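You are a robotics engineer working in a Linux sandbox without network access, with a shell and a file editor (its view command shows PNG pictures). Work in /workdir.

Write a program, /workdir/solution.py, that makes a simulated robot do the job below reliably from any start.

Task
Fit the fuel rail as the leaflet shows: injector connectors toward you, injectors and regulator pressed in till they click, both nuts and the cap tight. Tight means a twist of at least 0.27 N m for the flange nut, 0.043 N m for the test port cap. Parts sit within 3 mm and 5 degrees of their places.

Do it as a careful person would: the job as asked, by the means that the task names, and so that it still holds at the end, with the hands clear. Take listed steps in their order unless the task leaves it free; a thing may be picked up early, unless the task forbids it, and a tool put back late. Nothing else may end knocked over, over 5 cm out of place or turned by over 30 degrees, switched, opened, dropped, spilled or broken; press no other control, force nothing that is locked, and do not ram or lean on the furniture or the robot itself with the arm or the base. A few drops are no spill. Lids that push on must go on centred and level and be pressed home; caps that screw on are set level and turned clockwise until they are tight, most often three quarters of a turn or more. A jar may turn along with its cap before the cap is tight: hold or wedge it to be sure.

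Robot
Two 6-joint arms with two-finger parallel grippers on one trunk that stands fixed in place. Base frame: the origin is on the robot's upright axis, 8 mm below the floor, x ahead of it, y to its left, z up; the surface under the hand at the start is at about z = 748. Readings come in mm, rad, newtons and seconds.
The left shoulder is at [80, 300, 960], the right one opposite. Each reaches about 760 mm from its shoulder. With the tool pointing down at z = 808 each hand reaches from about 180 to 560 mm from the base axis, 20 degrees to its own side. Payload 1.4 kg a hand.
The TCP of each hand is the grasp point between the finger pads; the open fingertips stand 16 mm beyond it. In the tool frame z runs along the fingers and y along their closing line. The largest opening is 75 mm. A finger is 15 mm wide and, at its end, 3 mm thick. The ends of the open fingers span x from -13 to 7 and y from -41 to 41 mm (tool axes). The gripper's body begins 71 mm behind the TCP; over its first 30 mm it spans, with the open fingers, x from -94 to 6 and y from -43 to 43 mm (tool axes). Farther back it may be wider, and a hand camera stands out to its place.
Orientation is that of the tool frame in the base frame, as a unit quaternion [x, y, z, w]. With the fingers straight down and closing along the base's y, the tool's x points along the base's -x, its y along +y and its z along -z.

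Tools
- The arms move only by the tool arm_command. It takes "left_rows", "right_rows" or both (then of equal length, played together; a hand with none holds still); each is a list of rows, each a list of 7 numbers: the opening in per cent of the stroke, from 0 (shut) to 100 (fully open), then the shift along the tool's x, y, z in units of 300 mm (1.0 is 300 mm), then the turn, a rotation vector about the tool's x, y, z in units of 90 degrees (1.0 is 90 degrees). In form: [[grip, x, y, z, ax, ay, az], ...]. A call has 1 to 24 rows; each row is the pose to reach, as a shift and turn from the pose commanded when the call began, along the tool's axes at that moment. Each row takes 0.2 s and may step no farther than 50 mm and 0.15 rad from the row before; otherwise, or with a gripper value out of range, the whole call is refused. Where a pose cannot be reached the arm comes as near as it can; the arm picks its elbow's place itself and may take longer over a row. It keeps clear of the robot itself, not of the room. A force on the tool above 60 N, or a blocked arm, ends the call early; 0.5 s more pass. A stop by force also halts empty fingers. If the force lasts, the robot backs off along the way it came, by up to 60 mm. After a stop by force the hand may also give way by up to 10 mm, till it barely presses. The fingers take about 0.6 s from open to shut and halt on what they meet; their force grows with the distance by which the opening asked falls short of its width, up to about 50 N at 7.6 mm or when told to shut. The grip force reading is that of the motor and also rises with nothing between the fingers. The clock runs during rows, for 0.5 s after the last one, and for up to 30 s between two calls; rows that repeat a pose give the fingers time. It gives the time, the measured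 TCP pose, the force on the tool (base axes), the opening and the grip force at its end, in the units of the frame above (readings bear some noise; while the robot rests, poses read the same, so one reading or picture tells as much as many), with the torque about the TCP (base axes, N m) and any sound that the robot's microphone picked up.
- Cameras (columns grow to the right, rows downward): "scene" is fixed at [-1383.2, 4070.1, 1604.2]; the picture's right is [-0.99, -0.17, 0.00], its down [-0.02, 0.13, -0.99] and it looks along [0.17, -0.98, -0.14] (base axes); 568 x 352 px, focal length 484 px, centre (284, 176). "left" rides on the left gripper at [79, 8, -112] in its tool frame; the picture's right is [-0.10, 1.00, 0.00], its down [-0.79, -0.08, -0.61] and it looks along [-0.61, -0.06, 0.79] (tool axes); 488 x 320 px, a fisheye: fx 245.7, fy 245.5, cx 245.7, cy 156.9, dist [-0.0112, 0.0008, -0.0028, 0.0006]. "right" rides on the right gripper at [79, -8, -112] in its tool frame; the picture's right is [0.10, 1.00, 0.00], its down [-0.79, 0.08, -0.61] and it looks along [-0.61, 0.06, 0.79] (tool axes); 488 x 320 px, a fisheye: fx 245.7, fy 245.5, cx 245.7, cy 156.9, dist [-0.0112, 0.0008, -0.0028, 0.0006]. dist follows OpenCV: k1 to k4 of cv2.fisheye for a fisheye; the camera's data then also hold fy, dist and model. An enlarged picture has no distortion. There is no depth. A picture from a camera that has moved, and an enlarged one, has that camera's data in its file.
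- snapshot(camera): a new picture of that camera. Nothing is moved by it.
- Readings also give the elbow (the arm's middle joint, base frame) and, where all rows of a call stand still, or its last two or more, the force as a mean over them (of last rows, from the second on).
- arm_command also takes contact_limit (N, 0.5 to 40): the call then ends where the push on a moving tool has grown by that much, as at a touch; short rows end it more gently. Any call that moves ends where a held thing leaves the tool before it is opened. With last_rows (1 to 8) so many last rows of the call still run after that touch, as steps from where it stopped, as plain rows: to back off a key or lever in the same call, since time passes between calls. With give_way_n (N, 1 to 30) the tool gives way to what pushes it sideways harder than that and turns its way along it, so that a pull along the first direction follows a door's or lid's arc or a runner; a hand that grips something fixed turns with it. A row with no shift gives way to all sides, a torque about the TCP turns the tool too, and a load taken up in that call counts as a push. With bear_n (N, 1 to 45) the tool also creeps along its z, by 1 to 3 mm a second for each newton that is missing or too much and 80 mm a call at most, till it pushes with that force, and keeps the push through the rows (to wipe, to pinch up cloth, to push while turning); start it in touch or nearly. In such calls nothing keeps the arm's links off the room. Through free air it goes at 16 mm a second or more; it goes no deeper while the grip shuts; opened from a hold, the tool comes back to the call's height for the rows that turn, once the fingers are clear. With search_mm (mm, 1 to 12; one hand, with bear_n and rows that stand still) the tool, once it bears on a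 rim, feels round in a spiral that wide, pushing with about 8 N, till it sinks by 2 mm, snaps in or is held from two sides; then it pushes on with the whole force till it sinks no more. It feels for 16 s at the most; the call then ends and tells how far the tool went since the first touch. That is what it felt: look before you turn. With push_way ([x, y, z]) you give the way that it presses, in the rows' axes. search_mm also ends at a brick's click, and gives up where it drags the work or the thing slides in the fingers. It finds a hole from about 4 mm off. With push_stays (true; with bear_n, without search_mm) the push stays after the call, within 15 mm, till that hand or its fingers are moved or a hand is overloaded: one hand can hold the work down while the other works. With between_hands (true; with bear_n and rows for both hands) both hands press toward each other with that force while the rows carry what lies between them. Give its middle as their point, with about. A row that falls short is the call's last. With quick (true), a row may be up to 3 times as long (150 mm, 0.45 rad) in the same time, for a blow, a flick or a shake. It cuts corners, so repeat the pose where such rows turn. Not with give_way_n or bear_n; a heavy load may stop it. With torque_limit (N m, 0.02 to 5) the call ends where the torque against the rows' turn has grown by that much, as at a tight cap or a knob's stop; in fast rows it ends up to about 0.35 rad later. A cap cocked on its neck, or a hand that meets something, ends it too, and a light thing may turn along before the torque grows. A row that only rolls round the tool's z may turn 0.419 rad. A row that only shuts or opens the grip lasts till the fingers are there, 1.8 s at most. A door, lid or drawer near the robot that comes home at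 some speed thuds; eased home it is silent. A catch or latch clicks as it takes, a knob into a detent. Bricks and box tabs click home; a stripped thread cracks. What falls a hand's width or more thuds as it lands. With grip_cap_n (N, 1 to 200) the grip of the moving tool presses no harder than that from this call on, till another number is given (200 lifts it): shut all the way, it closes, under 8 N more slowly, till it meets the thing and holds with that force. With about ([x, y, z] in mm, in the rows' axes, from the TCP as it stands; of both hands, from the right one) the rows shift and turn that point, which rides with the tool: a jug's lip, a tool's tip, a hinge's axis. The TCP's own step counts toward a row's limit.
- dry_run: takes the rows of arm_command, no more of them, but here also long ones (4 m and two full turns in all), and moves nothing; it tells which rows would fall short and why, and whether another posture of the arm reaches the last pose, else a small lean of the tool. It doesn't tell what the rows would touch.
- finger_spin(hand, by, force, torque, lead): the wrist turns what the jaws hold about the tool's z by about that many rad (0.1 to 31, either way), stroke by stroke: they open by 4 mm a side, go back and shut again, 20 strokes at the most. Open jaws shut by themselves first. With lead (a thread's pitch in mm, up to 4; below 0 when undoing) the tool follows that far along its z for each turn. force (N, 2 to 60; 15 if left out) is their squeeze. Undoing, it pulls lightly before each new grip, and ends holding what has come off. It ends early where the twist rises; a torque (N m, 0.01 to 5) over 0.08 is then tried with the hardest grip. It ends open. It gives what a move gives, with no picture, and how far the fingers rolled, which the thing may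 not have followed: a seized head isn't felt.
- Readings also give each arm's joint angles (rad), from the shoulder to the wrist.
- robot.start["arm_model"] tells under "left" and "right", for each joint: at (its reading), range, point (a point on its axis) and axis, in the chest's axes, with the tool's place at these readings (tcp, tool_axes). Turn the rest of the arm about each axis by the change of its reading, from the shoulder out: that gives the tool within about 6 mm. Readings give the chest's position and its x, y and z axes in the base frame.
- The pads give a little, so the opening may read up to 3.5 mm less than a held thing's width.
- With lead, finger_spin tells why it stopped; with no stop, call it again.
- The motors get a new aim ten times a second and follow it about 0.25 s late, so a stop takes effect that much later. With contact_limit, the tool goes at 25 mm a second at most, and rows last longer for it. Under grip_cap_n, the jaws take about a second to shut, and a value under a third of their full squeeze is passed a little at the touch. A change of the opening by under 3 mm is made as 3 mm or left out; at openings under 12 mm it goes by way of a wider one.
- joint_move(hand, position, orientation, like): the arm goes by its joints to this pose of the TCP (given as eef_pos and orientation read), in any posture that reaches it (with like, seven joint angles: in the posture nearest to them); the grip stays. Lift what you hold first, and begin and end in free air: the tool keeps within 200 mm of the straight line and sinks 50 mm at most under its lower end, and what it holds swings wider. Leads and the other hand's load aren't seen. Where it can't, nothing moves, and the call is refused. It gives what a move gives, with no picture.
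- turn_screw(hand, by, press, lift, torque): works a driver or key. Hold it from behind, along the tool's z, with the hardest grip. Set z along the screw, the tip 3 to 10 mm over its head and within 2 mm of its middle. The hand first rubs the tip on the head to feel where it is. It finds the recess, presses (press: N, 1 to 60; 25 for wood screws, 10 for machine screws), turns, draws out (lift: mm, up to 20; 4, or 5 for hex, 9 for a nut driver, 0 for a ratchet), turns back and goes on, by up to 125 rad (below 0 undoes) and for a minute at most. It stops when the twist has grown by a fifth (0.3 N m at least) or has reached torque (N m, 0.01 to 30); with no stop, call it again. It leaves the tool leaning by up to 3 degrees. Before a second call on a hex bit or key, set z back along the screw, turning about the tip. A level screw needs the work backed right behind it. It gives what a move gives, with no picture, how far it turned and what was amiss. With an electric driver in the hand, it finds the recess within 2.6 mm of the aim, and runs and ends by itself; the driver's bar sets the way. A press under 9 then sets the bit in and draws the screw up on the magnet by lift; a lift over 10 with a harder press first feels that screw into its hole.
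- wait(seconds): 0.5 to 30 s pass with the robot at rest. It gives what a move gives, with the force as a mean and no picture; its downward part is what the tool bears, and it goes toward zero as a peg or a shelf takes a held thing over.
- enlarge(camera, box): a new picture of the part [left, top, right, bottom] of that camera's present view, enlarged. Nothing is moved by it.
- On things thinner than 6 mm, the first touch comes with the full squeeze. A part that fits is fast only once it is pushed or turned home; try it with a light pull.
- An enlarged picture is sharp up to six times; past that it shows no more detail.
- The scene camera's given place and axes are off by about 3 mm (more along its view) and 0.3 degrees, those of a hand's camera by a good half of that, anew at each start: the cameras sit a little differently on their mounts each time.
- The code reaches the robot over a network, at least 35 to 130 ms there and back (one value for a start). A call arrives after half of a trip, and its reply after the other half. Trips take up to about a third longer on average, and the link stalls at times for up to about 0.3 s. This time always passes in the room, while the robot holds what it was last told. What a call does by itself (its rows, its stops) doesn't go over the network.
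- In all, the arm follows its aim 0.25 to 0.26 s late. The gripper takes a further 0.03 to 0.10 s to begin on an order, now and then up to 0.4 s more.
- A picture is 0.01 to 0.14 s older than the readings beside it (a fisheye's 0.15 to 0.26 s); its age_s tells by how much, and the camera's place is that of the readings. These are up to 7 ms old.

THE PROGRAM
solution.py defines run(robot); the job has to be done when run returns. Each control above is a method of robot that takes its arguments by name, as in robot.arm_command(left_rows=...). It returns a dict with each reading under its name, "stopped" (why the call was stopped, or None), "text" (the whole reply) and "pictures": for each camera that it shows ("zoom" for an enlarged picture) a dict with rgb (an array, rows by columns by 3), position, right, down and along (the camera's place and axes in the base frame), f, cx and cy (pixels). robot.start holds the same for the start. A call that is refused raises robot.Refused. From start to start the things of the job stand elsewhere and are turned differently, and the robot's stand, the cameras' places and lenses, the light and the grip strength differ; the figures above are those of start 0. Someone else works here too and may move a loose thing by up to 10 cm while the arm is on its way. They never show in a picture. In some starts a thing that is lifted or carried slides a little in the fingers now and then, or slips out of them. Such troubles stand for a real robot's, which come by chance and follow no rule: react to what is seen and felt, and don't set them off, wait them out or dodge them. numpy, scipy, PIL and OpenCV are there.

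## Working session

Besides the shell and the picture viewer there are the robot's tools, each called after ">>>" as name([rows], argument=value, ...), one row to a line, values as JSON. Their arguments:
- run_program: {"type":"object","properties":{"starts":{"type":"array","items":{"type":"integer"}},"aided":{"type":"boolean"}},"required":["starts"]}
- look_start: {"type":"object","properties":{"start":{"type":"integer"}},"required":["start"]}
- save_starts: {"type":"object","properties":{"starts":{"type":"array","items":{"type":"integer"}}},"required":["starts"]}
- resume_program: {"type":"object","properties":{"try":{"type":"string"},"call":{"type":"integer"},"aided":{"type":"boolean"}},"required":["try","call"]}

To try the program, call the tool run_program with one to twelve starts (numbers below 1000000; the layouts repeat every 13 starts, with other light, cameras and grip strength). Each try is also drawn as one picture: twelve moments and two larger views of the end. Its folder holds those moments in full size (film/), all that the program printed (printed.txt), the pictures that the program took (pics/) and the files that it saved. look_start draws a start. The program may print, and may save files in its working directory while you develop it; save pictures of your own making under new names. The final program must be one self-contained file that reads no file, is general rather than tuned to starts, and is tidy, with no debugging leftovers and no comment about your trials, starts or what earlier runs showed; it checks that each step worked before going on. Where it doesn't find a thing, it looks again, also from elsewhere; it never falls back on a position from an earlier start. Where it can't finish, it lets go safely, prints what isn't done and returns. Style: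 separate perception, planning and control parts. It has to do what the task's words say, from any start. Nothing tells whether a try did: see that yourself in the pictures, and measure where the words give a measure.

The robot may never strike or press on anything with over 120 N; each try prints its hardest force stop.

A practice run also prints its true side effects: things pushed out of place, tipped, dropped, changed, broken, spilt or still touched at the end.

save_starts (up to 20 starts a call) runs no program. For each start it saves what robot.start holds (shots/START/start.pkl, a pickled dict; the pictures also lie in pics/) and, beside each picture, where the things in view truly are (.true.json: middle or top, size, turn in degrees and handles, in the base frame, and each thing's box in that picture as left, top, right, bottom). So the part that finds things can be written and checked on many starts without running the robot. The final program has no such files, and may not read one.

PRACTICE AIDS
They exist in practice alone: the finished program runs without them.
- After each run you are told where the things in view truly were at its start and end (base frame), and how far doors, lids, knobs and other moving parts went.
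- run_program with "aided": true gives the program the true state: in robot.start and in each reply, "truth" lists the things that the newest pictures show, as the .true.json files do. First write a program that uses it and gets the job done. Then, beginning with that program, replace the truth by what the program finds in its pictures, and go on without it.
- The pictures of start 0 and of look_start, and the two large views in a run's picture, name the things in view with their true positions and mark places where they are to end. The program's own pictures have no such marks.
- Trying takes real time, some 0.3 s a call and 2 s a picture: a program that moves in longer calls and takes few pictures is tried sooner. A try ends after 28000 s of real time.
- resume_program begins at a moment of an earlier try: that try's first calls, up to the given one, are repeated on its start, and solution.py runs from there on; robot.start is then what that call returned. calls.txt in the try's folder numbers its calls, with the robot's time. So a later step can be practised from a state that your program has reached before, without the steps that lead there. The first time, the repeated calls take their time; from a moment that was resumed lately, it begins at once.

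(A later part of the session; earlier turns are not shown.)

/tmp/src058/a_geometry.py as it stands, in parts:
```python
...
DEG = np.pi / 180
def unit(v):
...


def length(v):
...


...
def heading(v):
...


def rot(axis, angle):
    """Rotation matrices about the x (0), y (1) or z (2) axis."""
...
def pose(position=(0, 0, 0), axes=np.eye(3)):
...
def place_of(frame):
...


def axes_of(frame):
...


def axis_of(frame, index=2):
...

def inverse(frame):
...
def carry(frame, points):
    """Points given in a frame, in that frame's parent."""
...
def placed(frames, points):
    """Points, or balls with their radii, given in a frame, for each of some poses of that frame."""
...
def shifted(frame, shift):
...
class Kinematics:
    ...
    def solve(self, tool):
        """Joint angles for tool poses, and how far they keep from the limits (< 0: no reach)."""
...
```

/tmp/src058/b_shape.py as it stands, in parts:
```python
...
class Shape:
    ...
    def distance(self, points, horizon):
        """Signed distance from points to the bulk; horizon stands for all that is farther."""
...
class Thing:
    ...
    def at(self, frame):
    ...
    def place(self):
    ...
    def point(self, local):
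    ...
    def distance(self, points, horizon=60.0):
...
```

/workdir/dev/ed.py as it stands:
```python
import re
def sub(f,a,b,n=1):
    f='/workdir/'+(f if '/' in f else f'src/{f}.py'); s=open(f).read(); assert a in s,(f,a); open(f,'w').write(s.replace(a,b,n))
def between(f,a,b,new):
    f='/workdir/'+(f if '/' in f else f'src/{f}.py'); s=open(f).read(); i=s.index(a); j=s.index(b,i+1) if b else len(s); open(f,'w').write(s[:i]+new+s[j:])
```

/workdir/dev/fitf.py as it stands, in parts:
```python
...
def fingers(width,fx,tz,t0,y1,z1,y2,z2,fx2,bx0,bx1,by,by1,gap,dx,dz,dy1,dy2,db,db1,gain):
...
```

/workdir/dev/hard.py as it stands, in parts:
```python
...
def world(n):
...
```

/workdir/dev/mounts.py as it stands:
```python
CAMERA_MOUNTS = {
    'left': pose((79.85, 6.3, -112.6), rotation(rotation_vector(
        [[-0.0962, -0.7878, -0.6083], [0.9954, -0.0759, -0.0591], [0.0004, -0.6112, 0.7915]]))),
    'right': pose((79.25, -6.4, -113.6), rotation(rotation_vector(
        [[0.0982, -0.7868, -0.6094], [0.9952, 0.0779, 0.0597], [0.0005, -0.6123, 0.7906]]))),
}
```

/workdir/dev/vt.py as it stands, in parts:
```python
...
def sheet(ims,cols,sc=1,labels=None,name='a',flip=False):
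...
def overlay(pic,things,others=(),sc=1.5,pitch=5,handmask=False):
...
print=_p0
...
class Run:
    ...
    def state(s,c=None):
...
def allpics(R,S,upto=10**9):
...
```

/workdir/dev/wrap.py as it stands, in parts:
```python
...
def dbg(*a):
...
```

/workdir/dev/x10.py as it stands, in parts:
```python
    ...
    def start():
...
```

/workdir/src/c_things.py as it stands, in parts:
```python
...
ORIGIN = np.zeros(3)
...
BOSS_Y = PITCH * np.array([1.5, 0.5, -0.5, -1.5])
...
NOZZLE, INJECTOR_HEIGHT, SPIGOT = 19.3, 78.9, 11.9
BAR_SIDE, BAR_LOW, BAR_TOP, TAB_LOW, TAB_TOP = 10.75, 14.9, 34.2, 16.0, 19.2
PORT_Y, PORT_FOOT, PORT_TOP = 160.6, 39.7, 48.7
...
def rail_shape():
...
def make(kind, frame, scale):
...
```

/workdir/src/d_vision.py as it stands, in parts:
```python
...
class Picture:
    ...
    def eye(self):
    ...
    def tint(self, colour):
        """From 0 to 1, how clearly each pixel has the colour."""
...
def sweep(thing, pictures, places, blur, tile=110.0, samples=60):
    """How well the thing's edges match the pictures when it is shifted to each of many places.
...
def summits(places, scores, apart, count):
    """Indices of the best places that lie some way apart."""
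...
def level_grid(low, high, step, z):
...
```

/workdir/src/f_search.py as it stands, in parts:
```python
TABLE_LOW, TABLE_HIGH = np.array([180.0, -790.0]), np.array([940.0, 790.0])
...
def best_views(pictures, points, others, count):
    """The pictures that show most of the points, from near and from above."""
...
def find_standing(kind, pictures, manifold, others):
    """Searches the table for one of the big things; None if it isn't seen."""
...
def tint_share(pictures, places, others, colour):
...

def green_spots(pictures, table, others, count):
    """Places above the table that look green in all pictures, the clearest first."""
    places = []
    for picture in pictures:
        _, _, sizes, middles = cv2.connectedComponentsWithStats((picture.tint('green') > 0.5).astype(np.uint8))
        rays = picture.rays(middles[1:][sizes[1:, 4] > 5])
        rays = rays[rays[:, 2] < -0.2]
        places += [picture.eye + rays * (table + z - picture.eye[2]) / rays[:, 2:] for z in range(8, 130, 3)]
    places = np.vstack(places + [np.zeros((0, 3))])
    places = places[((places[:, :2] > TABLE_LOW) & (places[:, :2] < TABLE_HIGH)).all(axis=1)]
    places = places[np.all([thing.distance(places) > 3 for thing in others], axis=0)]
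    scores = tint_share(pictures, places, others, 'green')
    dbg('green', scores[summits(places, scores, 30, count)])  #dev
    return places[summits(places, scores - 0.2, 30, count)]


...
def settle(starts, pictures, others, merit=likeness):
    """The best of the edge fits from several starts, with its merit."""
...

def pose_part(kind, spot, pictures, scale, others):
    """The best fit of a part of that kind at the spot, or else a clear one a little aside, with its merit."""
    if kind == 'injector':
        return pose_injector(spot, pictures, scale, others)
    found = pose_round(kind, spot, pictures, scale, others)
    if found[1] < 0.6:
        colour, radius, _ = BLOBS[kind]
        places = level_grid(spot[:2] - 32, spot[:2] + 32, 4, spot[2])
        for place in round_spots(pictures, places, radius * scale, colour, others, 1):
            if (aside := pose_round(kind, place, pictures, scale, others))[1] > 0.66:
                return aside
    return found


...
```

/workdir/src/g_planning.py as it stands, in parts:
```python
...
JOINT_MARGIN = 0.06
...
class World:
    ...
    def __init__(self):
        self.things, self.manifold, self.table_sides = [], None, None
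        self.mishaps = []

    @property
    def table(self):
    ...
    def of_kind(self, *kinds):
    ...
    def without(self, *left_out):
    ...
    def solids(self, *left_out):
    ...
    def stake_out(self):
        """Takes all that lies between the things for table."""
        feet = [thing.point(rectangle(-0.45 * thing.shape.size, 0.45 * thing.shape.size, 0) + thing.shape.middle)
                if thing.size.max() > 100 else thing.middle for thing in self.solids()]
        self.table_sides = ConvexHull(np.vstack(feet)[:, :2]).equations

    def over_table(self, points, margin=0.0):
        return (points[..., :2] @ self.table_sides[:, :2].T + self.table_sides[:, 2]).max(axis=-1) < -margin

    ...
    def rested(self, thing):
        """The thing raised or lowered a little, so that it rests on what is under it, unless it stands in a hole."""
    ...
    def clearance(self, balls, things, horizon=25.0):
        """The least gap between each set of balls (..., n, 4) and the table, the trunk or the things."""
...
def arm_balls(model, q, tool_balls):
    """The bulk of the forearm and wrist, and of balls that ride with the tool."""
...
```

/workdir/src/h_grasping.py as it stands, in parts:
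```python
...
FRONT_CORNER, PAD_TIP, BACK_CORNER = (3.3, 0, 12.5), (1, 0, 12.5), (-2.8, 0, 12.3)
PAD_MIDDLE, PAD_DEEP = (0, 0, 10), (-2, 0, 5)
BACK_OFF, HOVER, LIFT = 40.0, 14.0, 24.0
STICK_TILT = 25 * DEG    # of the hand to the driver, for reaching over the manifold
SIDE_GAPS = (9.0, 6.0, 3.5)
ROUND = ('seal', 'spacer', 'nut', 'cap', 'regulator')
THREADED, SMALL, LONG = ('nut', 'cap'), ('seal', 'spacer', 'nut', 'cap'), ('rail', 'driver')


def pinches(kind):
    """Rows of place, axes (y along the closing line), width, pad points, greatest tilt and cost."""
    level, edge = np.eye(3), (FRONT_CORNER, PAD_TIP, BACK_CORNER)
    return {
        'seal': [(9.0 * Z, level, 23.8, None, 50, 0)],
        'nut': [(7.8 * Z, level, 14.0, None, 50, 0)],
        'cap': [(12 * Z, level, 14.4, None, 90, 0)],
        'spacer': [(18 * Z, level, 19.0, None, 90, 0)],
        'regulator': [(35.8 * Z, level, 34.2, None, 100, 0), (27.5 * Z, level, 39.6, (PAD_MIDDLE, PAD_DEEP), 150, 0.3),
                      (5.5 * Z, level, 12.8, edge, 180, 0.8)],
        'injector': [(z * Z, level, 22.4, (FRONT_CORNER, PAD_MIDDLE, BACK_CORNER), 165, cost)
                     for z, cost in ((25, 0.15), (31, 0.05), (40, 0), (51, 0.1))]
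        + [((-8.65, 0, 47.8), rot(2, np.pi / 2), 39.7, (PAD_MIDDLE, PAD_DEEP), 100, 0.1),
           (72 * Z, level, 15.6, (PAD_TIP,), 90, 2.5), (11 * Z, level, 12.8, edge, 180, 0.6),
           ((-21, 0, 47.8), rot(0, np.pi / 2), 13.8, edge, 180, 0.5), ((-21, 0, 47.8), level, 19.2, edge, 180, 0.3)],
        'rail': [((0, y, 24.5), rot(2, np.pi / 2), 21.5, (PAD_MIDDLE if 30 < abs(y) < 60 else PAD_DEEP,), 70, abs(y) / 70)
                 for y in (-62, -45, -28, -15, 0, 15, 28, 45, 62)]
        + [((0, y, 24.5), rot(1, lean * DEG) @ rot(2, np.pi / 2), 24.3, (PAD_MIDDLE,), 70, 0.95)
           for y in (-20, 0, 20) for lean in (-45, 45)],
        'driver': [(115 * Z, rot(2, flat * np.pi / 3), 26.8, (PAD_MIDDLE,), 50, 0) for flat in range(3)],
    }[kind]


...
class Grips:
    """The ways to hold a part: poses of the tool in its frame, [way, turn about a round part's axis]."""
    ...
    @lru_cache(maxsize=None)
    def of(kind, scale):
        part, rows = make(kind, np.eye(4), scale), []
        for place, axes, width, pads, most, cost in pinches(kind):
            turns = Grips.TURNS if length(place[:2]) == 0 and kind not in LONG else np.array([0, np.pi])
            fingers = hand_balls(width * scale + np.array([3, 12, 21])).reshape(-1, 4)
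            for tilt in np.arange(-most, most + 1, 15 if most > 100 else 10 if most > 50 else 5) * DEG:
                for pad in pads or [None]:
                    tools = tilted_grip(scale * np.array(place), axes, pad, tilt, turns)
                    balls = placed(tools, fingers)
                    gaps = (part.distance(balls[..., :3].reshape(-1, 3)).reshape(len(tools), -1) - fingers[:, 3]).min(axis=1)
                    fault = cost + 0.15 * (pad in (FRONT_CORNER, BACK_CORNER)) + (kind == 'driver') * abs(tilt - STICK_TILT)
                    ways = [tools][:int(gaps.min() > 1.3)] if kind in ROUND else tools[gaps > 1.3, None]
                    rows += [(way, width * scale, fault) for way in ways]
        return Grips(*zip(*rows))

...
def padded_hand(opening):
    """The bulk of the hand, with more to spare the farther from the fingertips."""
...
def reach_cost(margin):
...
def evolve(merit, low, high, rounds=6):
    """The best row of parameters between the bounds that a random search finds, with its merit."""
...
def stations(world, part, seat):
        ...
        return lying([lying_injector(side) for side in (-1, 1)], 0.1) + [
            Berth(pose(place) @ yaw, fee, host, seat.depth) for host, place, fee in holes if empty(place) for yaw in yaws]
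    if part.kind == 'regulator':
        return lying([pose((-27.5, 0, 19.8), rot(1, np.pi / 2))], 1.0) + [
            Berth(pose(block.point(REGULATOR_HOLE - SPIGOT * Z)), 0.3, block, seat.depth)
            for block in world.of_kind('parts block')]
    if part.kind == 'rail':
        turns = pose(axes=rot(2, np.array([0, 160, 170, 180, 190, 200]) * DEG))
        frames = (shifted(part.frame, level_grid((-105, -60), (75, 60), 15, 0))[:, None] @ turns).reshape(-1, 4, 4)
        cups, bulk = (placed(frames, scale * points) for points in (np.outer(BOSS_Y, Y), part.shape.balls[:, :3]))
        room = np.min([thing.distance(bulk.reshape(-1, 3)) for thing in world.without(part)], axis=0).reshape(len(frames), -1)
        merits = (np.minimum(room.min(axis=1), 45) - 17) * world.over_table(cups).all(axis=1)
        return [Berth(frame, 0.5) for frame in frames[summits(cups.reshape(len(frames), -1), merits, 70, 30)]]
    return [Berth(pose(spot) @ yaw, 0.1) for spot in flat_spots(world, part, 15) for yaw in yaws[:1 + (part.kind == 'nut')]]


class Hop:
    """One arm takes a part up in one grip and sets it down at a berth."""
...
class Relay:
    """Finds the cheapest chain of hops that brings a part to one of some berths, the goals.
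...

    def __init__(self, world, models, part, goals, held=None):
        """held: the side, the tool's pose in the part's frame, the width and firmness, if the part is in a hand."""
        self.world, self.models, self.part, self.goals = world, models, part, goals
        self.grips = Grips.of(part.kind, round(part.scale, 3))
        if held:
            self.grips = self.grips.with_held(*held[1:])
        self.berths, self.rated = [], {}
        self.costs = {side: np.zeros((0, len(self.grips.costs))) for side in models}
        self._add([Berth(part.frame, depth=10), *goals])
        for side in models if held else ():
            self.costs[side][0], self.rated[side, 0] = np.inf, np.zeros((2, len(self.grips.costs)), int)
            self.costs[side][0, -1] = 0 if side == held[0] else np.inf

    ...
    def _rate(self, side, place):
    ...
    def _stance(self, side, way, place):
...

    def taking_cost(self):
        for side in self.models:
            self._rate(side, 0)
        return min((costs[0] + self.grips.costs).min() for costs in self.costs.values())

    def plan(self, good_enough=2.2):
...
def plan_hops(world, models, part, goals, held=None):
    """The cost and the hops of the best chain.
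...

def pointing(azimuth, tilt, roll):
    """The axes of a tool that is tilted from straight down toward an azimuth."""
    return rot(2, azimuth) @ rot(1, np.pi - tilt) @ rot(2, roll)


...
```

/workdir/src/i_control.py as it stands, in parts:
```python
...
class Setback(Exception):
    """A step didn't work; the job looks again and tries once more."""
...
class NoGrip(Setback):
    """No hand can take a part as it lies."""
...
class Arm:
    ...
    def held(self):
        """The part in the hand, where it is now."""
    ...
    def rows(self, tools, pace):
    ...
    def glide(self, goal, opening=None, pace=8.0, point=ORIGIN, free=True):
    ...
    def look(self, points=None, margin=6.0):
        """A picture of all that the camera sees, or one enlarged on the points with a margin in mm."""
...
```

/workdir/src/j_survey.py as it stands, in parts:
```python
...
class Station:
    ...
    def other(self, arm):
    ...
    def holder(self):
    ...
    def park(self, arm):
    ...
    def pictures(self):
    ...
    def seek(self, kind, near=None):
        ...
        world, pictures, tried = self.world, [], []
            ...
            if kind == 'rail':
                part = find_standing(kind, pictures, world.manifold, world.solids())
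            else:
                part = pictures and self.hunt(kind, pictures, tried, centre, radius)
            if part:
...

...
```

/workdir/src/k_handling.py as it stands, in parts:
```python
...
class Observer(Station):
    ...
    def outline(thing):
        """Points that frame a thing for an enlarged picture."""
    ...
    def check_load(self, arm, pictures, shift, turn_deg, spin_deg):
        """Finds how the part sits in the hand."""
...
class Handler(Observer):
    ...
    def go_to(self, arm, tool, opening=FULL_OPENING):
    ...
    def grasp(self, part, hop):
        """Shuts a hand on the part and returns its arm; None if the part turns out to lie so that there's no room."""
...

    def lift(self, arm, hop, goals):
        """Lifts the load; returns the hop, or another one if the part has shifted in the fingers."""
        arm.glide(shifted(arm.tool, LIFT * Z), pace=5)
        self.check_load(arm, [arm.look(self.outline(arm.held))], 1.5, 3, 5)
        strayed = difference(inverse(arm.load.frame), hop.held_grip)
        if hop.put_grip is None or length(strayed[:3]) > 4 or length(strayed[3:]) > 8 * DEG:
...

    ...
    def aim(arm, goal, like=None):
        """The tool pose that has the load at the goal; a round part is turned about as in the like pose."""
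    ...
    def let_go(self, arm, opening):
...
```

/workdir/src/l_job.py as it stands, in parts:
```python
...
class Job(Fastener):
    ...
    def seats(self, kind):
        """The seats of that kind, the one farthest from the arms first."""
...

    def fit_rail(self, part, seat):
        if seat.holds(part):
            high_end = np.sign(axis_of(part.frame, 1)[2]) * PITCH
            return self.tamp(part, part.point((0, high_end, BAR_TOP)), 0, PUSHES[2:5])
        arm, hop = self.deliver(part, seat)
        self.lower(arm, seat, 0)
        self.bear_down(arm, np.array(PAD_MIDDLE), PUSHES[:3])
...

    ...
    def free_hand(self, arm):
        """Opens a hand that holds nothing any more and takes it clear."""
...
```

```bash
cd /workdir && cat dev/x6.py dev/vt.py; grep -n -A12 "^def sweep\|^def fit_edges" src/d_vision.py | cut -c1-170; grep -n -A16 "def tint" src/d_vision.py; grep -n -A8 "^COLOURS" src/c_things.py; grep -n -A10 "^def summits" src/*.py | cut -d- -f3-; cat runs/06[0-6]_*/dbg.txt | grep -E "see +rail" | awk '{print substr($5,1,3)}' | sort | uniq -c | tr '\n' ' '; W=120 bash dev/d.sh 064_start135 1180 1200
```

```text
def experiment(robot, S):
    def mark(label):
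        a = min(S.arms.values(), key=lambda a: bool(a.load)); a.grip(a.asked); checkpoint(S, label)
    if S is None:
        S = Job(robot); S.look_round(); mark('surveyed')
    else: upgrade(S)
    if not S.fitted: S.lay_out(); mark('laid')
    for kind in KINDS:
        if not S.free_seats(kind): continue
        ok = S.fit_all(kind); mark(kind)
        if not ok: break
    S.wind_up(); print('UNDONE', S.undone())
    if S.fitted:
        a = S.view(S.world.manifold.point(LANDMARKS) + 90 * Z, (340, 420)); a.look(S.world.manifold.point(LANDMARKS) + 60 * Z, 30); S.park(a)
KINDS = list(SEATS)
import pickle,glob,sys,os,time
for f in sorted(glob.glob('/workdir/src/[a-z]_*.py')): exec(compile(open(f).read(),f,'exec'))
exec(open('/workdir/dev/mounts.py').read())
np.set_printoptions(precision=2,suppress=True,linewidth=170)
def loadlog(n): return pickle.load(open(glob.glob(f'/workdir/runs/{n}*/log.pkl')[0],'rb'))
def sheet(ims,cols,sc=1,labels=None,name='a',flip=False):
    out=[]
    for k,im in enumerate(ims):
        im=im[...,::-1] if im.ndim==3 else np.dstack([im]*3)
        if flip: im=im[::-1,::-1]
        im=cv2.resize(np.ascontiguousarray(im),None,fx=sc,fy=sc,interpolation=cv2.INTER_AREA if sc<1 else cv2.INTER_CUBIC)
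        if labels is not None: cv2.putText(im,str(labels[k]),(3,14),0,.5,(0,255,255),1)
        out.append(im)
    H=max(i.shape[0] for i in out); W=max(i.shape[1] for i in out); rows=-(-len(out)//cols); M=np.zeros((rows*H,cols*W,3),np.uint8)
    for k,i in enumerate(out): M[k//cols*H:k//cols*H+i.shape[0],k%cols*W:k%cols*W+i.shape[1]]=i
    cv2.imwrite(f'/workdir/pics/{name}.png',M)
def readcam(d): return pose(d['position'],Rotation.from_matrix(np.stack([d['right'],d['down'],d['along']],1)).as_matrix())
def readtool(st,side): return pose(st[side+'_eef_pos'],Rotation.from_quat(st[side+'_orientation']).as_matrix())
def overlay(pic,things,others=(),sc=1.5,pitch=5,handmask=False):
    im=cv2.resize(pic.rgb,None,fx=sc,fy=sc,interpolation=cv2.INTER_CUBIC)
    for t in things:
        tr=EdgeTrace(pic,t,[o for o in (*things,*others) if o is not t],pitch)
        for u,v in tr.pixels: cv2.circle(im,(int(((u+.5)*sc-.5)*16),int(((v+.5)*sc-.5)*16)),12,(255,0,0),-1,cv2.LINE_AA,4)
    if handmask:
        g=np.stack(np.meshgrid(np.arange(im.shape[1]),np.arange(im.shape[0])),-1).reshape(-1,2)
        m=np.isfinite(pic.hand.first_hit(pic.eye,pic.rays((g+.5)/sc-.5))).reshape(im.shape[:2]).astype(np.uint8)
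        im[m!=cv2.erode(m,np.ones((2,2)))]=(0,255,0)
    return im

def run(robot): pass
_p0=print
exec(open('/workdir/dev/wrap.py').read())
print=_p0
def dbg(*a): print(*a)
def checkpoint(*a): pass
class Run:
    def __init__(s,n):
        s.dir=glob.glob(f'/workdir/runs/{n}'+('' if n.endswith('/') else '*'))[0]; s.log,N=pickle.load(open(s.dir+'/log.pkl','rb')); s.notes=[loads(b) for b in N]; s.by={e['call']:e for e in s.log}
    def rgb(s,call):
        F=sorted(glob.glob(s.dir+'/pics/*.png'),key=lambda f:int(os.path.basename(f).split('_')[0])); C=[e['call'] for e in s.log if e['name'] in('snapshot','enlarge')]
        return cv2.imread(F[C.index(call)-len(C)])[...,::-1].copy()
    def fill(s,p):
        if getattr(p,'call',None) is not None: p.rgb=s.rgb(p.call)
        return p
    def tagged(s,tag): return [n for n in s.notes if n['tag']==tag]
    def state(s,c=None):
        C=sorted(int(re.findall(r'state_(\d+)',f)[0]) for f in glob.glob(s.dir+'/state_*'))
        return loads(open(f'{s.dir}/state_{C[-1] if c is None else c}.pkl','rb').read())
    def truth(s,upto=10**9):
        T=[]
        for e in s.log:
            if e['call']>upto: break
            for t in e['reply'].get('truth') or []:
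                T=[u for u in T if not(u['name']==t['name'] and length(np.subtract(u['centre'],t['centre']))<8)]+[t]
        return T
def survey(n):
    R=Run(('020' if n<2 else '021')+f'_start{n}/'); S=R.state()
    P=[R.fill(p) for p in S.pictures()]
    return R,S,P
def crop(p,c,half=45,out=120):
    u=p.project(np.array(c,float)); h=half*p.focal[0]/length(c-p.eye)
    A=np.array([[out/2/h,0,out/2-u[0]*out/2/h],[0,out/2/h,out/2-u[1]*out/2/h]])
    return cv2.warpAffine(p.rgb,A,(out,out),flags=cv2.INTER_CUBIC)
NAMES={'injector seal':'seal','fuel rail':'rail','rail spacer':'spacer','green injector':'injector','flange nut':'nut','pressure regulator':'regulator','test port cap':'cap','injector block':'seal block','rail parts block':'parts block','leaflet':'leaflet','nut driver stand':'driver'}
def allpics(R,S,upto=10**9):
    out=[]; last={}
    for e in R.log:
        if 'left_joint angles' in e['reply']: last=e['reply']
        if e['name']=='snapshot' and e['call']<=upto:
            arm=S.arms[e['kw']['camera']]; arm.column=None; arm._read(last); d=dict(e['reply']['pictures'][arm.side]); d['rgb']=R.rgb(e['call']); out.append(arm.blank_picture(d))
    return out
192:def fit_edges(thing, pictures, doubt, others=(), blurs=(4, 2, 1, 1), expected=None, slack=0.001):
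193-    """Moves a thing until its edges lie on those of the pictures.
194-
195-    doubt is the covariance of its pose about expected (by default where it starts);
196-    blurs are the match tolerances in pixels, from coarse to fine;
197-    slack is by how much each picture's own place may be off.
198-    """
199-    expected = thing.frame if expected is None else expected
200-    stiffness = block_diag(np.linalg.inv(doubt), np.diag(np.repeat(np.broadcast_to(slack, len(pictures)), 3) ** -2.0))
201-    shifts = np.zeros((len(pictures), 3))
202-    for blur in blurs:
203-        stride = max(1, int(round(blur / 2.5)))
204-        traces = [EdgeTrace(picture, thing.at(shifted(thing.frame, shift)), others, 3 + blur / 2)
--
242:def sweep(thing, pictures, places, blur, tile=110.0, samples=60):
243-    """How well the thing's edges match the pictures when it is shifted to each of many places.
244-
245-    blur is the match tolerance in mm.  The score is near 0 for a chance match and at most 1.
246-    """
247-    total, weight = np.zeros(len(places)), np.zeros(len(places))
248-    cells, members = np.unique(np.floor(places[:, :2] / tile), axis=0, return_inverse=True)
249-    for cell in range(len(cells)):
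250-        rows = np.flatnonzero(members.ravel() == cell)
251-        sample = thing.at(pose(places[rows].mean(axis=0), axes_of(thing.frame)))
252-        for picture in pictures:
253-            if not picture.inside(picture.project(sample.middle), -0.3 * picture.size.min()):
254-                continue
89:    def tint(self, colour):
90-        """From 0 to 1, how clearly each pixel has the colour."""
91-        r, g, b = np.moveaxis(cv2.GaussianBlur(self.rgb.astype(np.float32), (0, 0), 0.7), -1, 0)
92-        excess = {'green': lambda: (g - np.maximum(r, 0.9 * b)) / (g + 15) - 0.14,
93-                  'red': lambda: (r - 1.5 * np.maximum(g, b)) / (r + 15) - 0.15,
94-                  'dark': lambda: 0.3 * (0.8 - np.maximum(r, g) / np.percentile(r, 70)),
95-                  'brass': lambda: (np.minimum(r, 1.25 * g) - 1.3 * b) / (r + 15),
96-                  'orange': lambda: (r - g - b) / (r + 15) - 0.06,
97-                  'blue': lambda: (b - np.maximum(g, 1.4 * r)) / (b + 15) - 0.14}[colour]()
98-        return np.clip(excess / 0.14, 0, 1)
99-
100-    def depth(self, others=()):
101-        """How far the hand or the nearest of the others is, at every fourth pixel; 0 at the rim of the lens."""
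102-        pixels = np.stack(np.meshgrid(*[np.arange(1.5, size, 4) for size in self.size]), axis=-1)
103-        rays = self.rays(pixels.reshape(-1, 2))
104-        depth = np.min([thing.first_hit(self.eye, rays) for thing in (self.hand, *others)], axis=0)
105-        return (np.minimum(depth, 5000).reshape(pixels.shape[:2]) * self.inside(pixels, 0)).astype(np.float32)
150:COLOURS = {'seal': ('dark', ring_points(9.5, (5, 9), 8)), 'cap': ('dark', ring_points(4.5, (4, 9, 14), 5)),
151-           'nut': ('brass', ring_points(6, (2, 7), 6)), 'regulator': ('brass', ring_points(12, (22, 31, 40), 6))}
152-# The colour and the radius with which a part shows from afar, and the height of its middle.
153-BLOBS = {'seal': ('dark', 11.9, 5), 'spacer': ('dark', 11.5, 12), 'nut': ('brass', 9.7, 4), 'cap': ('dark', 7.8, 8),
154-         'regulator': ('brass', 19.8, 18), 'driver': ('orange', 14.5, 14)}
155-
156-
157-def rail_shape():
158-    shape = Shape()
src/d_vision.py:272:def summits(places, scores, apart, count):
    """Indices of the best places that lie some way apart."""
    chosen, scores = [], scores.copy()
    while len(chosen) < count and scores.max(initial=0) > 0:
        chosen.append(int(scores.argmax()))
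        scores[length(places - places[chosen[-1]]) < apart] = 0
    return chosen


def level_grid(low, high, step, z):
    x, y = np.meshgrid(*[np.arange(a, b + 1e-6, step) for a, b in zip(low, high)])
      6 0.4      10 0.5      33 0.6     435 0.7     601 0.8 [1181] see held rail m .73 n 459 [-0.0 0.8 0.3] [0.2 -0.3 0.0]
[1182] SETBACK the right arm was stopped: stopped in row 7 (right hand): the held thing left the tool; the commanded pos
[1186] wider 0.2 0.49
[1186] see rail m .49 n 620 [10.3 -17.8 -20.0] [0.0 35.8 -3.5]
[1188] patch [340. -125. 751.6] 14 14 14
[1191] patch [340. -125. 751.6] 14 14 14
[1191] rail [0.4 0.5 0.4 0.4 0.5 0.5 0.5 0.4 0.4 0.5]
[1191] plan rail 4.4 R(10/0>9/0)up423,-24 L(50/0>50/0)
[1193] see rail m .78 n 485 [-0.3 0.1 0.3] [-0.0 0.0 0.1]
[1193] room 9.0 0.3 [0.3 -0.1 2.2]
[1195] see rail m .75 n 468 [0.4 0.6 -0.4] [0. 0.0 -0.0]
[1197] at grip [0.8 -0.1 -0.8] [1.5 0.9 -1.2]
[1198] gripped 18.2 18.7 [0.5 0.5 0.3] [2.8 2.8 0.1]
[1200] see held rail m .74 n 371 [0. 0.5 -0.1] [-0.0 -0.1 0.]
```

```bash
cd /workdir && cp -r src /tmp/src_066 && cat > /tmp/e1.py <<'EOF'
exec(open('/workdir/dev/ed.py').read())
sub('f_search','''def green_spots(pictures, table, others, count):
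    """Places above the table that look green in all pictures, the clearest first."""
    places = []
    for picture in pictures:
        _, _, sizes, middles = cv2.connectedComponentsWithStats((picture.tint('green') > 0.5).astype(np.uint8))
        rays = picture.rays(middles[1:][sizes[1:, 4] > 5])
        rays = rays[rays[:, 2] < -0.2]
        places += [picture.eye + rays * (table + z - picture.eye[2]) / rays[:, 2:] for z in range(8, 130, 3)]
    places = np.vstack(places + [np.zeros((0, 3))])
    places = places[((places[:, :2] > TABLE_LOW) & (places[:, :2] < TABLE_HIGH)).all(axis=1)]
    places = places[np.all([thing.distance(places) > 3 for thing in others], axis=0)]
    scores''','''def places_seen_at(picture, pixels, levels, others):
    """The free places over the table, at these levels, that show at the pixels."""
    rays = picture.rays(pixels)
    rays = rays[rays[:, 2] < -0.2]
    places = np.vstack([picture.eye + rays * (z - picture.eye[2]) / rays[:, 2:] for z in levels])
    places = places[((places[:, :2] > TABLE_LOW) & (places[:, :2] < TABLE_HIGH)).all(axis=1)]
    return places[np.all([thing.distance(places) > 3 for thing in others], axis=0)]


def green_spots(pictures, table, others, count):
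    """Places above the table that look green in all pictures, the clearest first."""
    places = np.zeros((0, 3))
    for picture in pictures:
        _, _, sizes, middles = cv2.connectedComponentsWithStats((picture.tint('green') > 0.5).astype(np.uint8))
        pixels = middles[1:][sizes[1:, 4] > 5]
        places = np.vstack([places, places_seen_at(picture, pixels, table + np.arange(8, 130, 3), others)])
    scores''')
sub('f_search','''def pose_part(kind,''','''def blue_bars(pictures, span, others, count):
    """The middles and directions of the bars of that length that look bluest in all pictures."""
    places = np.zeros((0, 3))
    for picture in pictures:
        pixels = np.argwhere(picture.tint('blue') > 0.7)[:, ::-1]
        levels = others[0].place[2] + np.arange(10, 190, 6)
        places = np.vstack([places, places_seen_at(picture, pixels[::len(pixels) // 80 + 1], levels, others)])
    places = places[summits(places, tint_share(pictures, places, others, 'blue'), 20, 30)]
    starts, ends = (places[rows] for rows in np.nonzero(np.triu(length(places[:, None] - places) > 50)))
    if not len(starts):
        return []
    ways = unit(ends - starts)
    lines = starts[:, None] + span * np.linspace(-1, 1, 61)[:, None] * ways[:, None]
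    blues = uniform_filter1d(tint_share(pictures, lines.reshape(-1, 3), others, 'blue').reshape(-1, 61), 31, mode='constant')
    middles = np.average(lines, axis=1, weights=np.repeat((blues >= 0.95 * blues.max(axis=1)[:, None])[..., None], 3, axis=2))
    return [(middles[row], ways[row]) for row in summits(middles, blues.max(axis=1), 25, count)]


def pose_rail(pictures, scale, others):
    """The best fit of the rail, however it lies, with its merit."""
    starts = []
    for middle, way in blue_bars(pictures, 2 * BAR_END * scale, others, 3):
        views = best_views(pictures, middle + np.outer(scale * BOSS_Y, way), others, 5)
        ticks = np.meshgrid((-6, 0, 6), np.arange(-80, 81, 4), (-12, -6, 0, 6, 12))
        level = rot(2, heading(way) - np.pi / 2) @ rot(0, np.arcsin(way[2]))
        shifts = np.stack(ticks, axis=-1).reshape(-1, 3) @ level.T
        for axes in [level @ rot(2, end) @ rot(1, roll * DEG) for end in (0, np.pi) for roll in range(0, 360, 30) if views]:
            guess = make('rail', pose(middle, axes) @ pose(-BAR_MIDDLE * scale * Z), scale)
            scores = sweep(guess, views, guess.place + shifts, 2.5, tile=1e4, samples=120)
            starts.append((scores.max(), guess.at(shifted(guess.frame, shifts[scores.argmax()])), views))
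    starts.sort(key=lambda start: -start[0])
    return settle([start for _, start, _ in starts[:10]], starts[0][2], others) if starts else (None, 0)


def pose_part(kind,''')
sub('c_things','''BAR_SIDE, BAR_LOW, BAR_TOP, TAB_LOW, TAB_TOP = 10.75, 14.9, 34.2, 16.0, 19.2''','''BAR_SIDE, BAR_END, BAR_LOW, BAR_MIDDLE, BAR_TOP, TAB_LOW, TAB_TOP = 10.75, 180.3, 14.9, 24.5, 34.2, 16.0, 19.2''')
import re
s=open('/workdir/src/c_things.py').read(); a,b=s.split('def rail_shape():'); b=b.replace('180.3','BAR_END').replace('24.5)','BAR_MIDDLE)'); open('/workdir/src/c_things.py','w').write(a+'def rail_shape():'+b)
EOF
python3 /tmp/e1.py; diff /tmp/src_066/c_things.py src/c_things.py; head -22 src/a_geometry.py; grep -n -A3 "^def heading\|^def swing" src/a_geometry.py
```

```text
12c12
< BAR_SIDE, BAR_LOW, BAR_TOP, TAB_LOW, TAB_TOP = 10.75, 14.9, 34.2, 16.0, 19.2
---
> BAR_SIDE, BAR_END, BAR_LOW, BAR_MIDDLE, BAR_TOP, TAB_LOW, TAB_TOP = 10.75, 180.3, 14.9, 24.5, 34.2, 16.0, 19.2
165c165
<     shape.hull(np.vstack([section(-177), section(177), section(-180.3, 3), section(180.3, 3)]))
---
>     shape.hull(np.vstack([section(-177), section(177), section(-BAR_END, 3), section(BAR_END, 3)]))
167c167
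<         shape.box((x - BAR_SIDE, -180.3, BAR_LOW + z), (BAR_SIDE - x, 180.3, BAR_TOP - z))
---
>         shape.box((x - BAR_SIDE, -BAR_END, BAR_LOW + z), (BAR_SIDE - x, BAR_END, BAR_TOP - z))
170c170
<     for y in (-180.3, 180.3):
---
>     for y in (-BAR_END, BAR_END):
182c182
<     shape.lathe((0, 180.3, 24.5), Y, [(8, 0, ''), (8, 5, ''), (4.3, 5, '|'), (4.3, 17.5, ''), (5.3, 17.5, '|'),
---
>     shape.lathe((0, BAR_END, BAR_MIDDLE), Y, [(8, 0, ''), (8, 5, ''), (4.3, 5, '|'), (4.3, 17.5, ''), (5.3, 17.5, '|'),
184c184
<     shape.rod((0, 180.3, 24.5), Y, 6, 0, 23.5)
---
>     shape.rod((0, BAR_END, BAR_MIDDLE), Y, 6, 0, 23.5)
"""Fits a fuel rail to its manifold with two arms and their hand cameras.

The file has five parts: geometry, shapes of the things, perception, planning
and control, and the job itself.  Lengths are in mm, angles in rad unless named
otherwise, and a pose is a 4 x 4 matrix.
"""
import re  #dev
from collections import Counter
from contextlib import suppress
from copy import copy
from functools import cached_property, lru_cache

import cv2
import numpy as np
from scipy import fft
from scipy.linalg import block_diag
from scipy.optimize import least_squares
from scipy.spatial import ConvexHull
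from scipy.spatial.transform import Rotation

# =============================================================================
# Geometry
50:def heading(v):
51-    return np.arctan2(v[..., 1], v[..., 0])
52-
53-
--
74:def swing(a, b):
75-    """The shortest rotation that takes direction a to direction b."""
76-    axis = np.cross(a, b)
77-    if length(axis) < 1e-9:
```

```bash
cd /workdir && sed -i 's/^from scipy.optimize import least_squares/from scipy.ndimage import uniform_filter1d\nfrom scipy.optimize import least_squares/' src/a_geometry.py && cat > /tmp/t1.py <<'EOF'
exec(open('/workdir/dev/vt.py').read())
ims=[];lab=[]
def test(run,state,sets):
    R=Run(run+'/'); S=R.state(state); w=S.world; rail=w.of_kind('rail')[0]
    for a in S.arms.values(): a.model.local=ORIGIN
    calls=[e['call'] for e in R.log if e['name']=='snapshot']; P=dict(zip(calls,allpics(R,S)))
    for sel in sets:
        t=time.process_time(); pics=[P[c] for c in sel]
        fit,m=pose_rail(pics,w.scale,w.solids(rail))
        if fit is None: print(run,sel,'none'); continue
        f=fit.thing.frame; up=axes_of(f)[2]
        print(run,sel,'m %.2f n %d'%(m,fit.count),fit.thing.point((0,0,24.5))-w.table*Z,'yaw %.0f pitch %.0f roll %.0f'%(heading(axis_of(f,1))/DEG-180,np.arcsin(up[1])/DEG,np.arctan2(up[0],up[2])/DEG),'%.1fs'%(time.process_time()-t))
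        ims.append(overlay(pics[0],[fit.thing],w.solids(rail),1)); lab.append(run)
test('066_start146',629,[(645,648),(645,648,650,652,654,657,660)])
import glob
st=sorted(int(re.findall(r'state_(\d+)',f)[0]) for f in glob.glob('runs/064_start135/state_*'))
test('064_start135',max(c for c in st if c<1180),[(1188,1191)])
sheet(ims,3,.8,lab,flip=True)
EOF
python3 /tmp/t1.py
```

```text
066_start146 (645, 648) m 0.26 n 343 [329.01  46.28  73.74] yaw -269 pitch 51 roll -107 3.1s
066_start146 (645, 648, 650, 652, 654, 657, 660) m 0.70 n 1590 [356.52 -54.47  18.28] yaw -83 pitch -0 roll -154 11.1s
064_start135 (1188, 1191) m 0.66 n 724 [423.15 -69.09  20.36] yaw -273 pitch 0 roll -4 3.6s
```

View /workdir/pics/a.png

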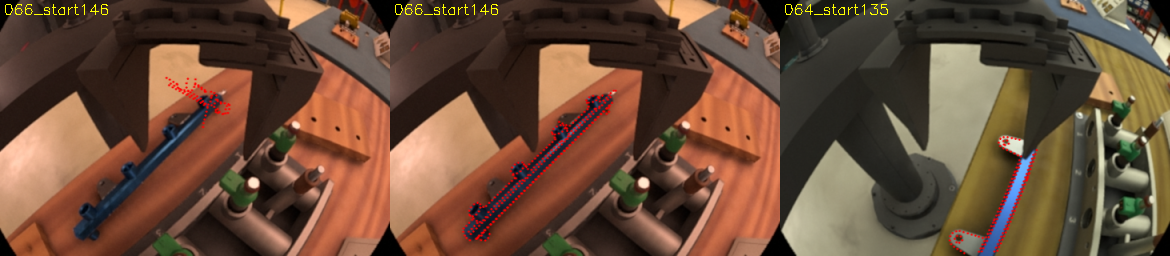

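```bash
cd /workdir && grep -E "see +rail m 0\.(5|6[0-4])" runs/05[5-9]_*/dbg.txt runs/06[0-6]_*/dbg.txt | sed -E 's/runs\///; s/\/dbg.txt//; s/ +/ /g' | awk '{printf "%s%s ", $1, $5}'; echo; cat > /tmp/e2.py <<'EOF'
exec(open('/workdir/dev/ed.py').read())
sub('h_grasping','''def pinches(kind):
    """Rows of place, axes (y along the closing line), width, pad points, greatest tilt and cost."""
    level, edge = np.eye(3), (FRONT_CORNER, PAD_TIP, BACK_CORNER)
''','''def pinches(kind, face=0):
    """Rows of place, axes (y along the closing line), width, pad points, greatest tilt and cost.

    The rail is held from a face of its bar, counted in quarter turns from the top.
    """
    level, edge = np.eye(3), (FRONT_CORNER, PAD_TIP, BACK_CORNER)
''')
sub('h_grasping','''        'rail': [((0, y, 24.5), rot(2, np.pi / 2), 21.5, (PAD_MIDDLE if 30 < abs(y) < 60 else PAD_DEEP,), 70, abs(y) / 70)
                 for y in (-62, -45, -28, -15, 0, 15, 28, 45, 62)]
        + [((0, y, 24.5), rot(1, lean * DEG) @ rot(2, np.pi / 2), 24.3, (PAD_MIDDLE,), 70, 0.95)
           for y in (-20, 0, 20) for lean in (-45, 45)],''','''        'rail': [((0, y, BAR_MIDDLE), rot(1, face * np.pi / 2) @ rot(2, np.pi / 2), 19.3 if face % 2 else 21.5,
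                  (PAD_MIDDLE if 30 < abs(y) < 60 else PAD_DEEP,), 70, abs(y) / 70)
                 for y in (-62, -45, -28, -15, 0, 15, 28, 45, 62)]
        + [((0, y, BAR_MIDDLE), rot(1, lean * DEG) @ rot(2, np.pi / 2), 24.3, (PAD_MIDDLE,), 70, BY_BEVELS)
           for y in (-20, 0, 20) for lean in (-45, 45) if not face],''')
sub('h_grasping','''SIDE_GAPS = (9.0, 6.0, 3.5)
''','''SIDE_GAPS = (9.0, 6.0, 3.5)
BY_BEVELS = 0.95    # the cost of holding the rail by two of its edges
''')
sub('h_grasping','def of(kind, scale):','def of(kind, scale, face=0):')
sub('h_grasping','most, cost in pinches(kind):','most, cost in pinches(kind, face):')
sub('h_grasping','def __init__(self, world, models, part, goals, held=None):','def __init__(self, world, models, part, goals, held=None, face=0):')
sub('h_grasping','self.grips = Grips.of(part.kind, round(part.scale, 3))\n','self.grips = Grips.of(part.kind, round(part.scale, 3), face)\n')
sub('h_grasping','''    def taking_cost(self):
        for side in self.models:
            self._rate(side, 0)
        return min((costs[0] + self.grips.costs).min() for costs in self.costs.values())
''','''    def take(self, side):
        """The cost for an arm of only taking the part up, and the hop that does so."""
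        self._rate(side, 0)
        costs = self.costs[side][0] + self.grips.costs
        way = costs.argmin()
        return costs[way], Hop(side, self.grips.widths[way], True, self._stance(side, way, 0), (None, None), self.berths[0])

    def taking_cost(self):
        return min(self.take(side)[0] for side in self.models)
''')
sub('h_grasping','''        frames = (shifted(part.frame, level_grid((-105, -60), (75, 60), 15, 0))[:, None] @ turns).reshape(-1, 4, 4)''',
'''        frames = (shifted(world.home(part), level_grid((-105, -60), (75, 60), 15, 0))[:, None] @ turns).reshape(-1, 4, 4)''')
sub('h_grasping','''def pointing(azimuth''','''def plan_lift(world, models, rail):
    """The hop that takes a fallen rail up, by whichever face; None if no hand can."""
    options = [(cost + 0.6 * abs(face), hop) for face in (-1, 0, 1, 2)
               for cost, hop in map(Relay(world, models, rail, [], face=face).take, models) if np.isfinite(cost)]
    return min(options, key=lambda option: option[0])[1] if options else None


def held_face(frame):
    """The face from which a hand holds the rail that has this pose in the tool frame."""
    x, _, z = -axes_of(frame)[2]
    return int(np.round(np.arctan2(x, z) / (105 * DEG)))


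class Handover:
    """A pose in free air at which the other hand can take the held rail, from a face nearer to its top."""

    def __init__(self, world, giver, taker, rail, frame):
        """giver and taker are the arms' models; frame is the rail's pose in the giver's tool frame."""
        self.world, self.models, self.rail, self.given = world, (giver, taker), rail, inverse(frame)
        faces = [Grips.of('rail', round(rail.scale, 3), face) for face in ((0,) if abs(held_face(frame)) < 2 else (-1, 1))]
        self.grips = Grips(*zip(*[way for grips in faces for way in zip(grips.tools[:, 0], grips.widths, grips.costs)
                                  if way[2] < BY_BEVELS]))
        row, self.merit = evolve(self._merits, (0, 250, -130, 150, -1, -0.6, -0.4, -np.pi),
                                 (len(self.grips.costs) - 0.01, 520, 130, 380, 1, 0.6, 0.4, np.pi), 9)
        self.frame, way = self._frames(row[None])[0], int(row[0])
        self.grip, self.width = self.grips.tools[way], self.grips.widths[way]

    def _frames(self, rows):
        end, yaw, pitch, roll = rows.T[4:]
        return pose(rows[:, 1:4] + self.world.table * Z, rot(2, yaw + np.pi * (end > 0)) @ rot(0, pitch) @ rot(1, roll))

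    def _merits(self, rows):
        frames, ways = self._frames(rows), rows[:, 0].astype(int)
        solved = [model.solve(np.stack([tools, tools @ pose(-BACK_OFF * Z), shifted(tools, LIFT * Z)]))
                  for model, tools in zip(self.models, (frames @ self.given, frames @ self.grips.tools[ways]))]
        margins = np.min([margin for _, margin in solved], axis=(0, 1))
        merits, fair = margins - 1000, np.flatnonzero(margins > JOINT_MARGIN)[:600]
        if len(fair):
            a, b = (arm_balls(model, q[:2, fair], padded_hand(40)) for model, (q, _) in zip(self.models, solved))
            apart = np.array([(cdist(one[:, :3], two[:, :3]) - one[:, 3:] - two[:, 3]).min() for one, two in zip(a[0], b[0])])
            balls = np.concatenate([*a, *b, placed(frames[fair], self.rail.at(np.eye(4)).balls())], axis=1)
            gaps = np.minimum([apart, self.world.clearance(balls, self.world.without(self.rail), 45)], 45) - 20
            merits[fair] = (3 + gaps.sum(axis=0) / 25 + np.minimum(gaps, 0).sum(axis=0) - 2 * reach_cost(margins[fair])
                            - self.grips.costs[ways[fair]] - rows[fair, 3] / 400)
        return merits


def pointing(azimuth''')
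sub('a_geometry','from scipy.spatial.transform','from scipy.spatial.distance import cdist\nfrom scipy.spatial.transform')
sub('g_planning','''        self.mishaps = []
''','''        self.mishaps, self.homes = [], {}
''')
sub('g_planning','''        """Takes all that lies between the things for table."""
''','''        """Notes where the things stand, and takes all that lies between them for table."""
        self.homes = {thing: thing.frame for thing in self.things}
''')
sub('g_planning','''    def over_table(''','''    def home(self, thing):
        return self.homes.setdefault(thing, thing.frame)

    def over_table(''')
sub('j_survey','''                part = find_standing(kind, pictures, world.manifold, world.solids())
''','''                fit, merit = pose_rail(pictures, world.scale, world.solids())
                dbg('rail %.2f' % merit)  #dev
                part = merit > (0.58 if radius < 100 else 0.52) and world.rested(fit.thing)
''')
sub('k_handling','''    def lift(self, arm, hop, goals):
        """Lifts the load; returns the hop, or another one if the part has shifted in the fingers."""
        arm.glide(shifted(arm.tool, LIFT * Z), pace=5)
        self.check_load(arm, [arm.look(self.outline(arm.held))], 1.5, 3, 5)
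''','''    def inspect_load(self, arm):
        self.check_load(arm, [arm.look(self.outline(arm.held))], 1.5, 3, 5)

    def lift(self, arm, hop, goals):
        """Lifts the load; returns the hop, or another one if the part has shifted in the fingers."""
        arm.glide(shifted(arm.tool, LIFT * Z), pace=5)
        self.inspect_load(arm)
''')
sub('l_job','''    def fit_rail(self, part, seat):
''','''    def hand_over(self, giver):
        """Passes the rail to the other hand, in free air."""
        taker, rail = self.other(giver), giver.load.part
        meeting, home = Handover(self.world, giver.model, taker.model, rail, giver.load.frame), self.world.home(rail)
        dbg(' handover', giver.side, held_face(giver.load.frame), '%.1f' % meeting.merit, place_of(meeting.frame), place_of(meeting.grip))  #dev
        if meeting.merit < 0:
            raise NoGrip('the rail cannot be passed from hand to hand')
        self.go_to(giver, self.aim(giver, meeting.frame))
        take = (meeting.grip, meeting.width + 20)
        try:
            rail.frame = giver.held.frame
            if not self.grasp(rail, Hop(taker.side, meeting.width, True, take, (None, None), None)):
                raise Setback('the other hand cannot get at the rail')
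            self.let_go(giver, giver.load.width + 20)
        except Setback:
            self.free_hand(giver if taker.load else taker)
            raise
        finally:
            rail.frame = home
        self.park(giver)
        self.inspect_load(taker)

    def turn_up(self, rail):
        """Takes up a rail that has fallen over, and passes it from hand to hand until it is held from the top."""
        if not self.holder() and axis_of(rail.frame)[2] < 0.9:
            hop = plan_lift(self.world, self.calibration.models, rail)
            if not (arm := hop and self.grasp(rail, hop)):
                raise NoGrip('no hand can take the rail as it lies')
            arm.glide(shifted(arm.tool, LIFT * Z), pace=5)
            self.inspect_load(arm)
        while (arm := self.holder()) and held_face(arm.load.frame):
            self.hand_over(arm)

    def fit_rail(self, part, seat):
''')
sub('l_job','''PUSHES[2:5])
        arm, hop = self.deliver''','''PUSHES[2:5])
        self.turn_up(part)
        arm, hop = self.deliver''')
EOF
python3 /tmp/e2.py; grep -n -A14 "^def upgrade" dev/wrap.py
cat > /tmp/t2.py <<'EOF'
exec(open('/workdir/dev/vt.py').read())
rng=np.random.default_rng(int(sys.argv[1]))
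for run in sys.argv[2:]:
  R=Run(run+'/'); c=[int(l.split()[2]) for l in open(R.dir+'/dbg.txt') if 'CHECKPOINT' in l and 'spacer' in l][0]
  S=R.state(c); w=S.world; rail=w.of_kind('rail')[0]; w.homes={rail:rail.frame}; M=S.calibration.models
  for a in S.arms.values(): a.model.local=ORIGIN
  for roll in (154,-90,180):
    t=time.process_time()
    rail.frame=shifted(w.home(rail)@pose(24.5*Z,rot(2,rng.normal()*.1)@rot(1,roll*DEG))@pose(-24.5*Z),(-15,rng.normal()*20,0))
    b=rail.point(rail.shape.edges[rail.shape.edges[:,8]==0,:3]); rail.frame=shifted(rail.frame,(w.table-b[:,2].min())*Z)
    hop=plan_lift(w,M,rail); out=f'{run} {roll} {rail.middle[:2].round()}'
    if not hop: print(out,'NO LIFT'); continue
    side,frame,width=hop.side,inverse(hop.take_grip),hop.width; ok=True
    while held_face(frame):
        o={'left':'right','right':'left'}[side]; H=Handover(w,M[side],M[o],rail,frame)
        out+=' | %s f%d y%.0f m%.1f %s'%(side[0],held_face(frame),carry(inverse(frame),PAD_MIDDLE)[1],H.merit,(place_of(H.frame)-w.table*Z).round())
        if H.merit<0: ok=False; break
        side,frame,width=o,inverse(H.grip),H.width
    if ok:
        rail.frame=w.home(rail); cost,hops=plan_hops(w,M,rail,S.seats('rail'),(side,inverse(frame),width,True)); out+=' | y%.0f %.1f %d hops'%(carry(inverse(frame),PAD_MIDDLE)[1],cost,len(hops))
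    print(out,'%.0fs'%(time.process_time()-t))
EOF
(python3 /tmp/t2.py 0 066_start146 066_start143 066_start144 066_start145 > /tmp/o1 2>&1 & python3 /tmp/t2.py 1 066_start147 066_start148 066_start149 066_start150 > /tmp/o2 2>&1; wait); cat /tmp/o1 /tmp/o2 | sed -E 's/ +/ /g; s/066_start//'
```

```text
056_start65:[1558]0.64 056_start79:[1436]0.64 064_start134:[1389]0.60 064_start138:[1103]0.64 064_start139:[1315]0.64 064_start139:[1335]0.63 066_start146:[662]0.54 066_start146:[664]0.52 066_start146:[668]0.58 066_start146:[670]0.55 066_start146:[672]0.52 066_start146:[778]0.54 066_start146:[784]0.58 066_start146:[786]0.55 066_start146:[792]0.60 066_start146:[808]0.52 066_start146:[810]0.53 
79:def upgrade(S):
80-    S.__class__ = Job; W = S.world
81-    for k, v in dict(clicked=set(), slips=Counter(), setbacks=Counter(), fitted=[], presses=Counter(), stance=None).items(): S.__dict__.setdefault(k, v)
82-    W.__dict__.setdefault('mishaps', [])
83-    for a in S.arms.values(): a.__dict__.setdefault('leaning', False)
84-    if not W.of_kind('stand'):
85-        for d in W.of_kind('driver'):
86-            W.things.remove(d); t = make('stand', d.frame @ pose(axes=rot(2, np.pi / 2)), d.scale); W.things += [t, *load_of(t)]
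87-    for a in S.arms.values(): a.model.__dict__.setdefault('local', ORIGIN)
88-    W.stake_out()
89-_run = run
90-def run(robot):
91-    t = time.time()
92-    def misfit(st):
93-        job = loads(zlib.decompress(base64.b64decode(st[1]))); d = 0
146 154 [339. -77.] | r f2 y-2 m-26.0 [340. -82. 160.] 2s
146 -90 [359. -73.] NO LIFT
146 180 [338. -65.] | r f2 y-2 m-26.0 [340. -82. 160.] 2s
143 154 [353. -36.] | l f2 y2 m-25.3 [389. 1. 152.] 3s
143 -90 [375. -76.] | r f1 y-17 m3.0 [448. 121. 151.] | y-59 inf 0 hops 2s
143 180 [352. -50.] | r f2 y-2 m-25.3 [383. -63. 150.] 2s
144 154 [ 258. -219.] | l f2 y0 m-29.1 [337. 130. 150.] 2s
144 -90 [ 278. -230.] | r f1 y2 m3.2 [404. 23. 150.] | y58 inf 0 hops 2s
144 180 [ 255. -225.] | r f2 y-2 m-25.7 [390. 13. 150.] 1s
145 154 [317. 126.] | l f2 y2 m-26.3 [310. 106. 150.] 2s
145 -90 [339. 133.] NO LIFT
145 180 [317. 114.] | l f2 y2 m-26.3 [310. 106. 150.] 2s
147 154 [349. -8.] | l f2 y2 m-25.2 [374. -43. 150.] 4s
147 -90 [370. -51.] | l f1 y17 m2.8 [397. 96. 150.] | y60 4.6 3 hops 3s
147 180 [347. -17.] | l f2 y2 m-25.2 [374. -43. 150.] 3s
148 154 [483. -32.] | l f-1 y-2 m3.3 [445. -58. 150.] | y-39 4.0 2 hops 3s
148 -90 [462. -37.] NO LIFT
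148 180 [484. -31.] | r f2 y1 m-29.5 [326. -39. 150.] 1s
149 154 [294. -71.] | l f2 y2 m-26.2 [381. -57. 150.] 3s
149 -90 [315. -59.] NO LIFT
149 180 [292. -75.] | r f2 y-2 m-26.2 [401. 6. 150.] 2s
150 154 [363. -27.] | l f2 y2 m-26.0 [382. -49. 150.] 3s
150 -90 [384. -25.] NO LIFT
150 180 [361. -6.] | l f2 y2 m-26.0 [382. -49. 150.] 3s
```

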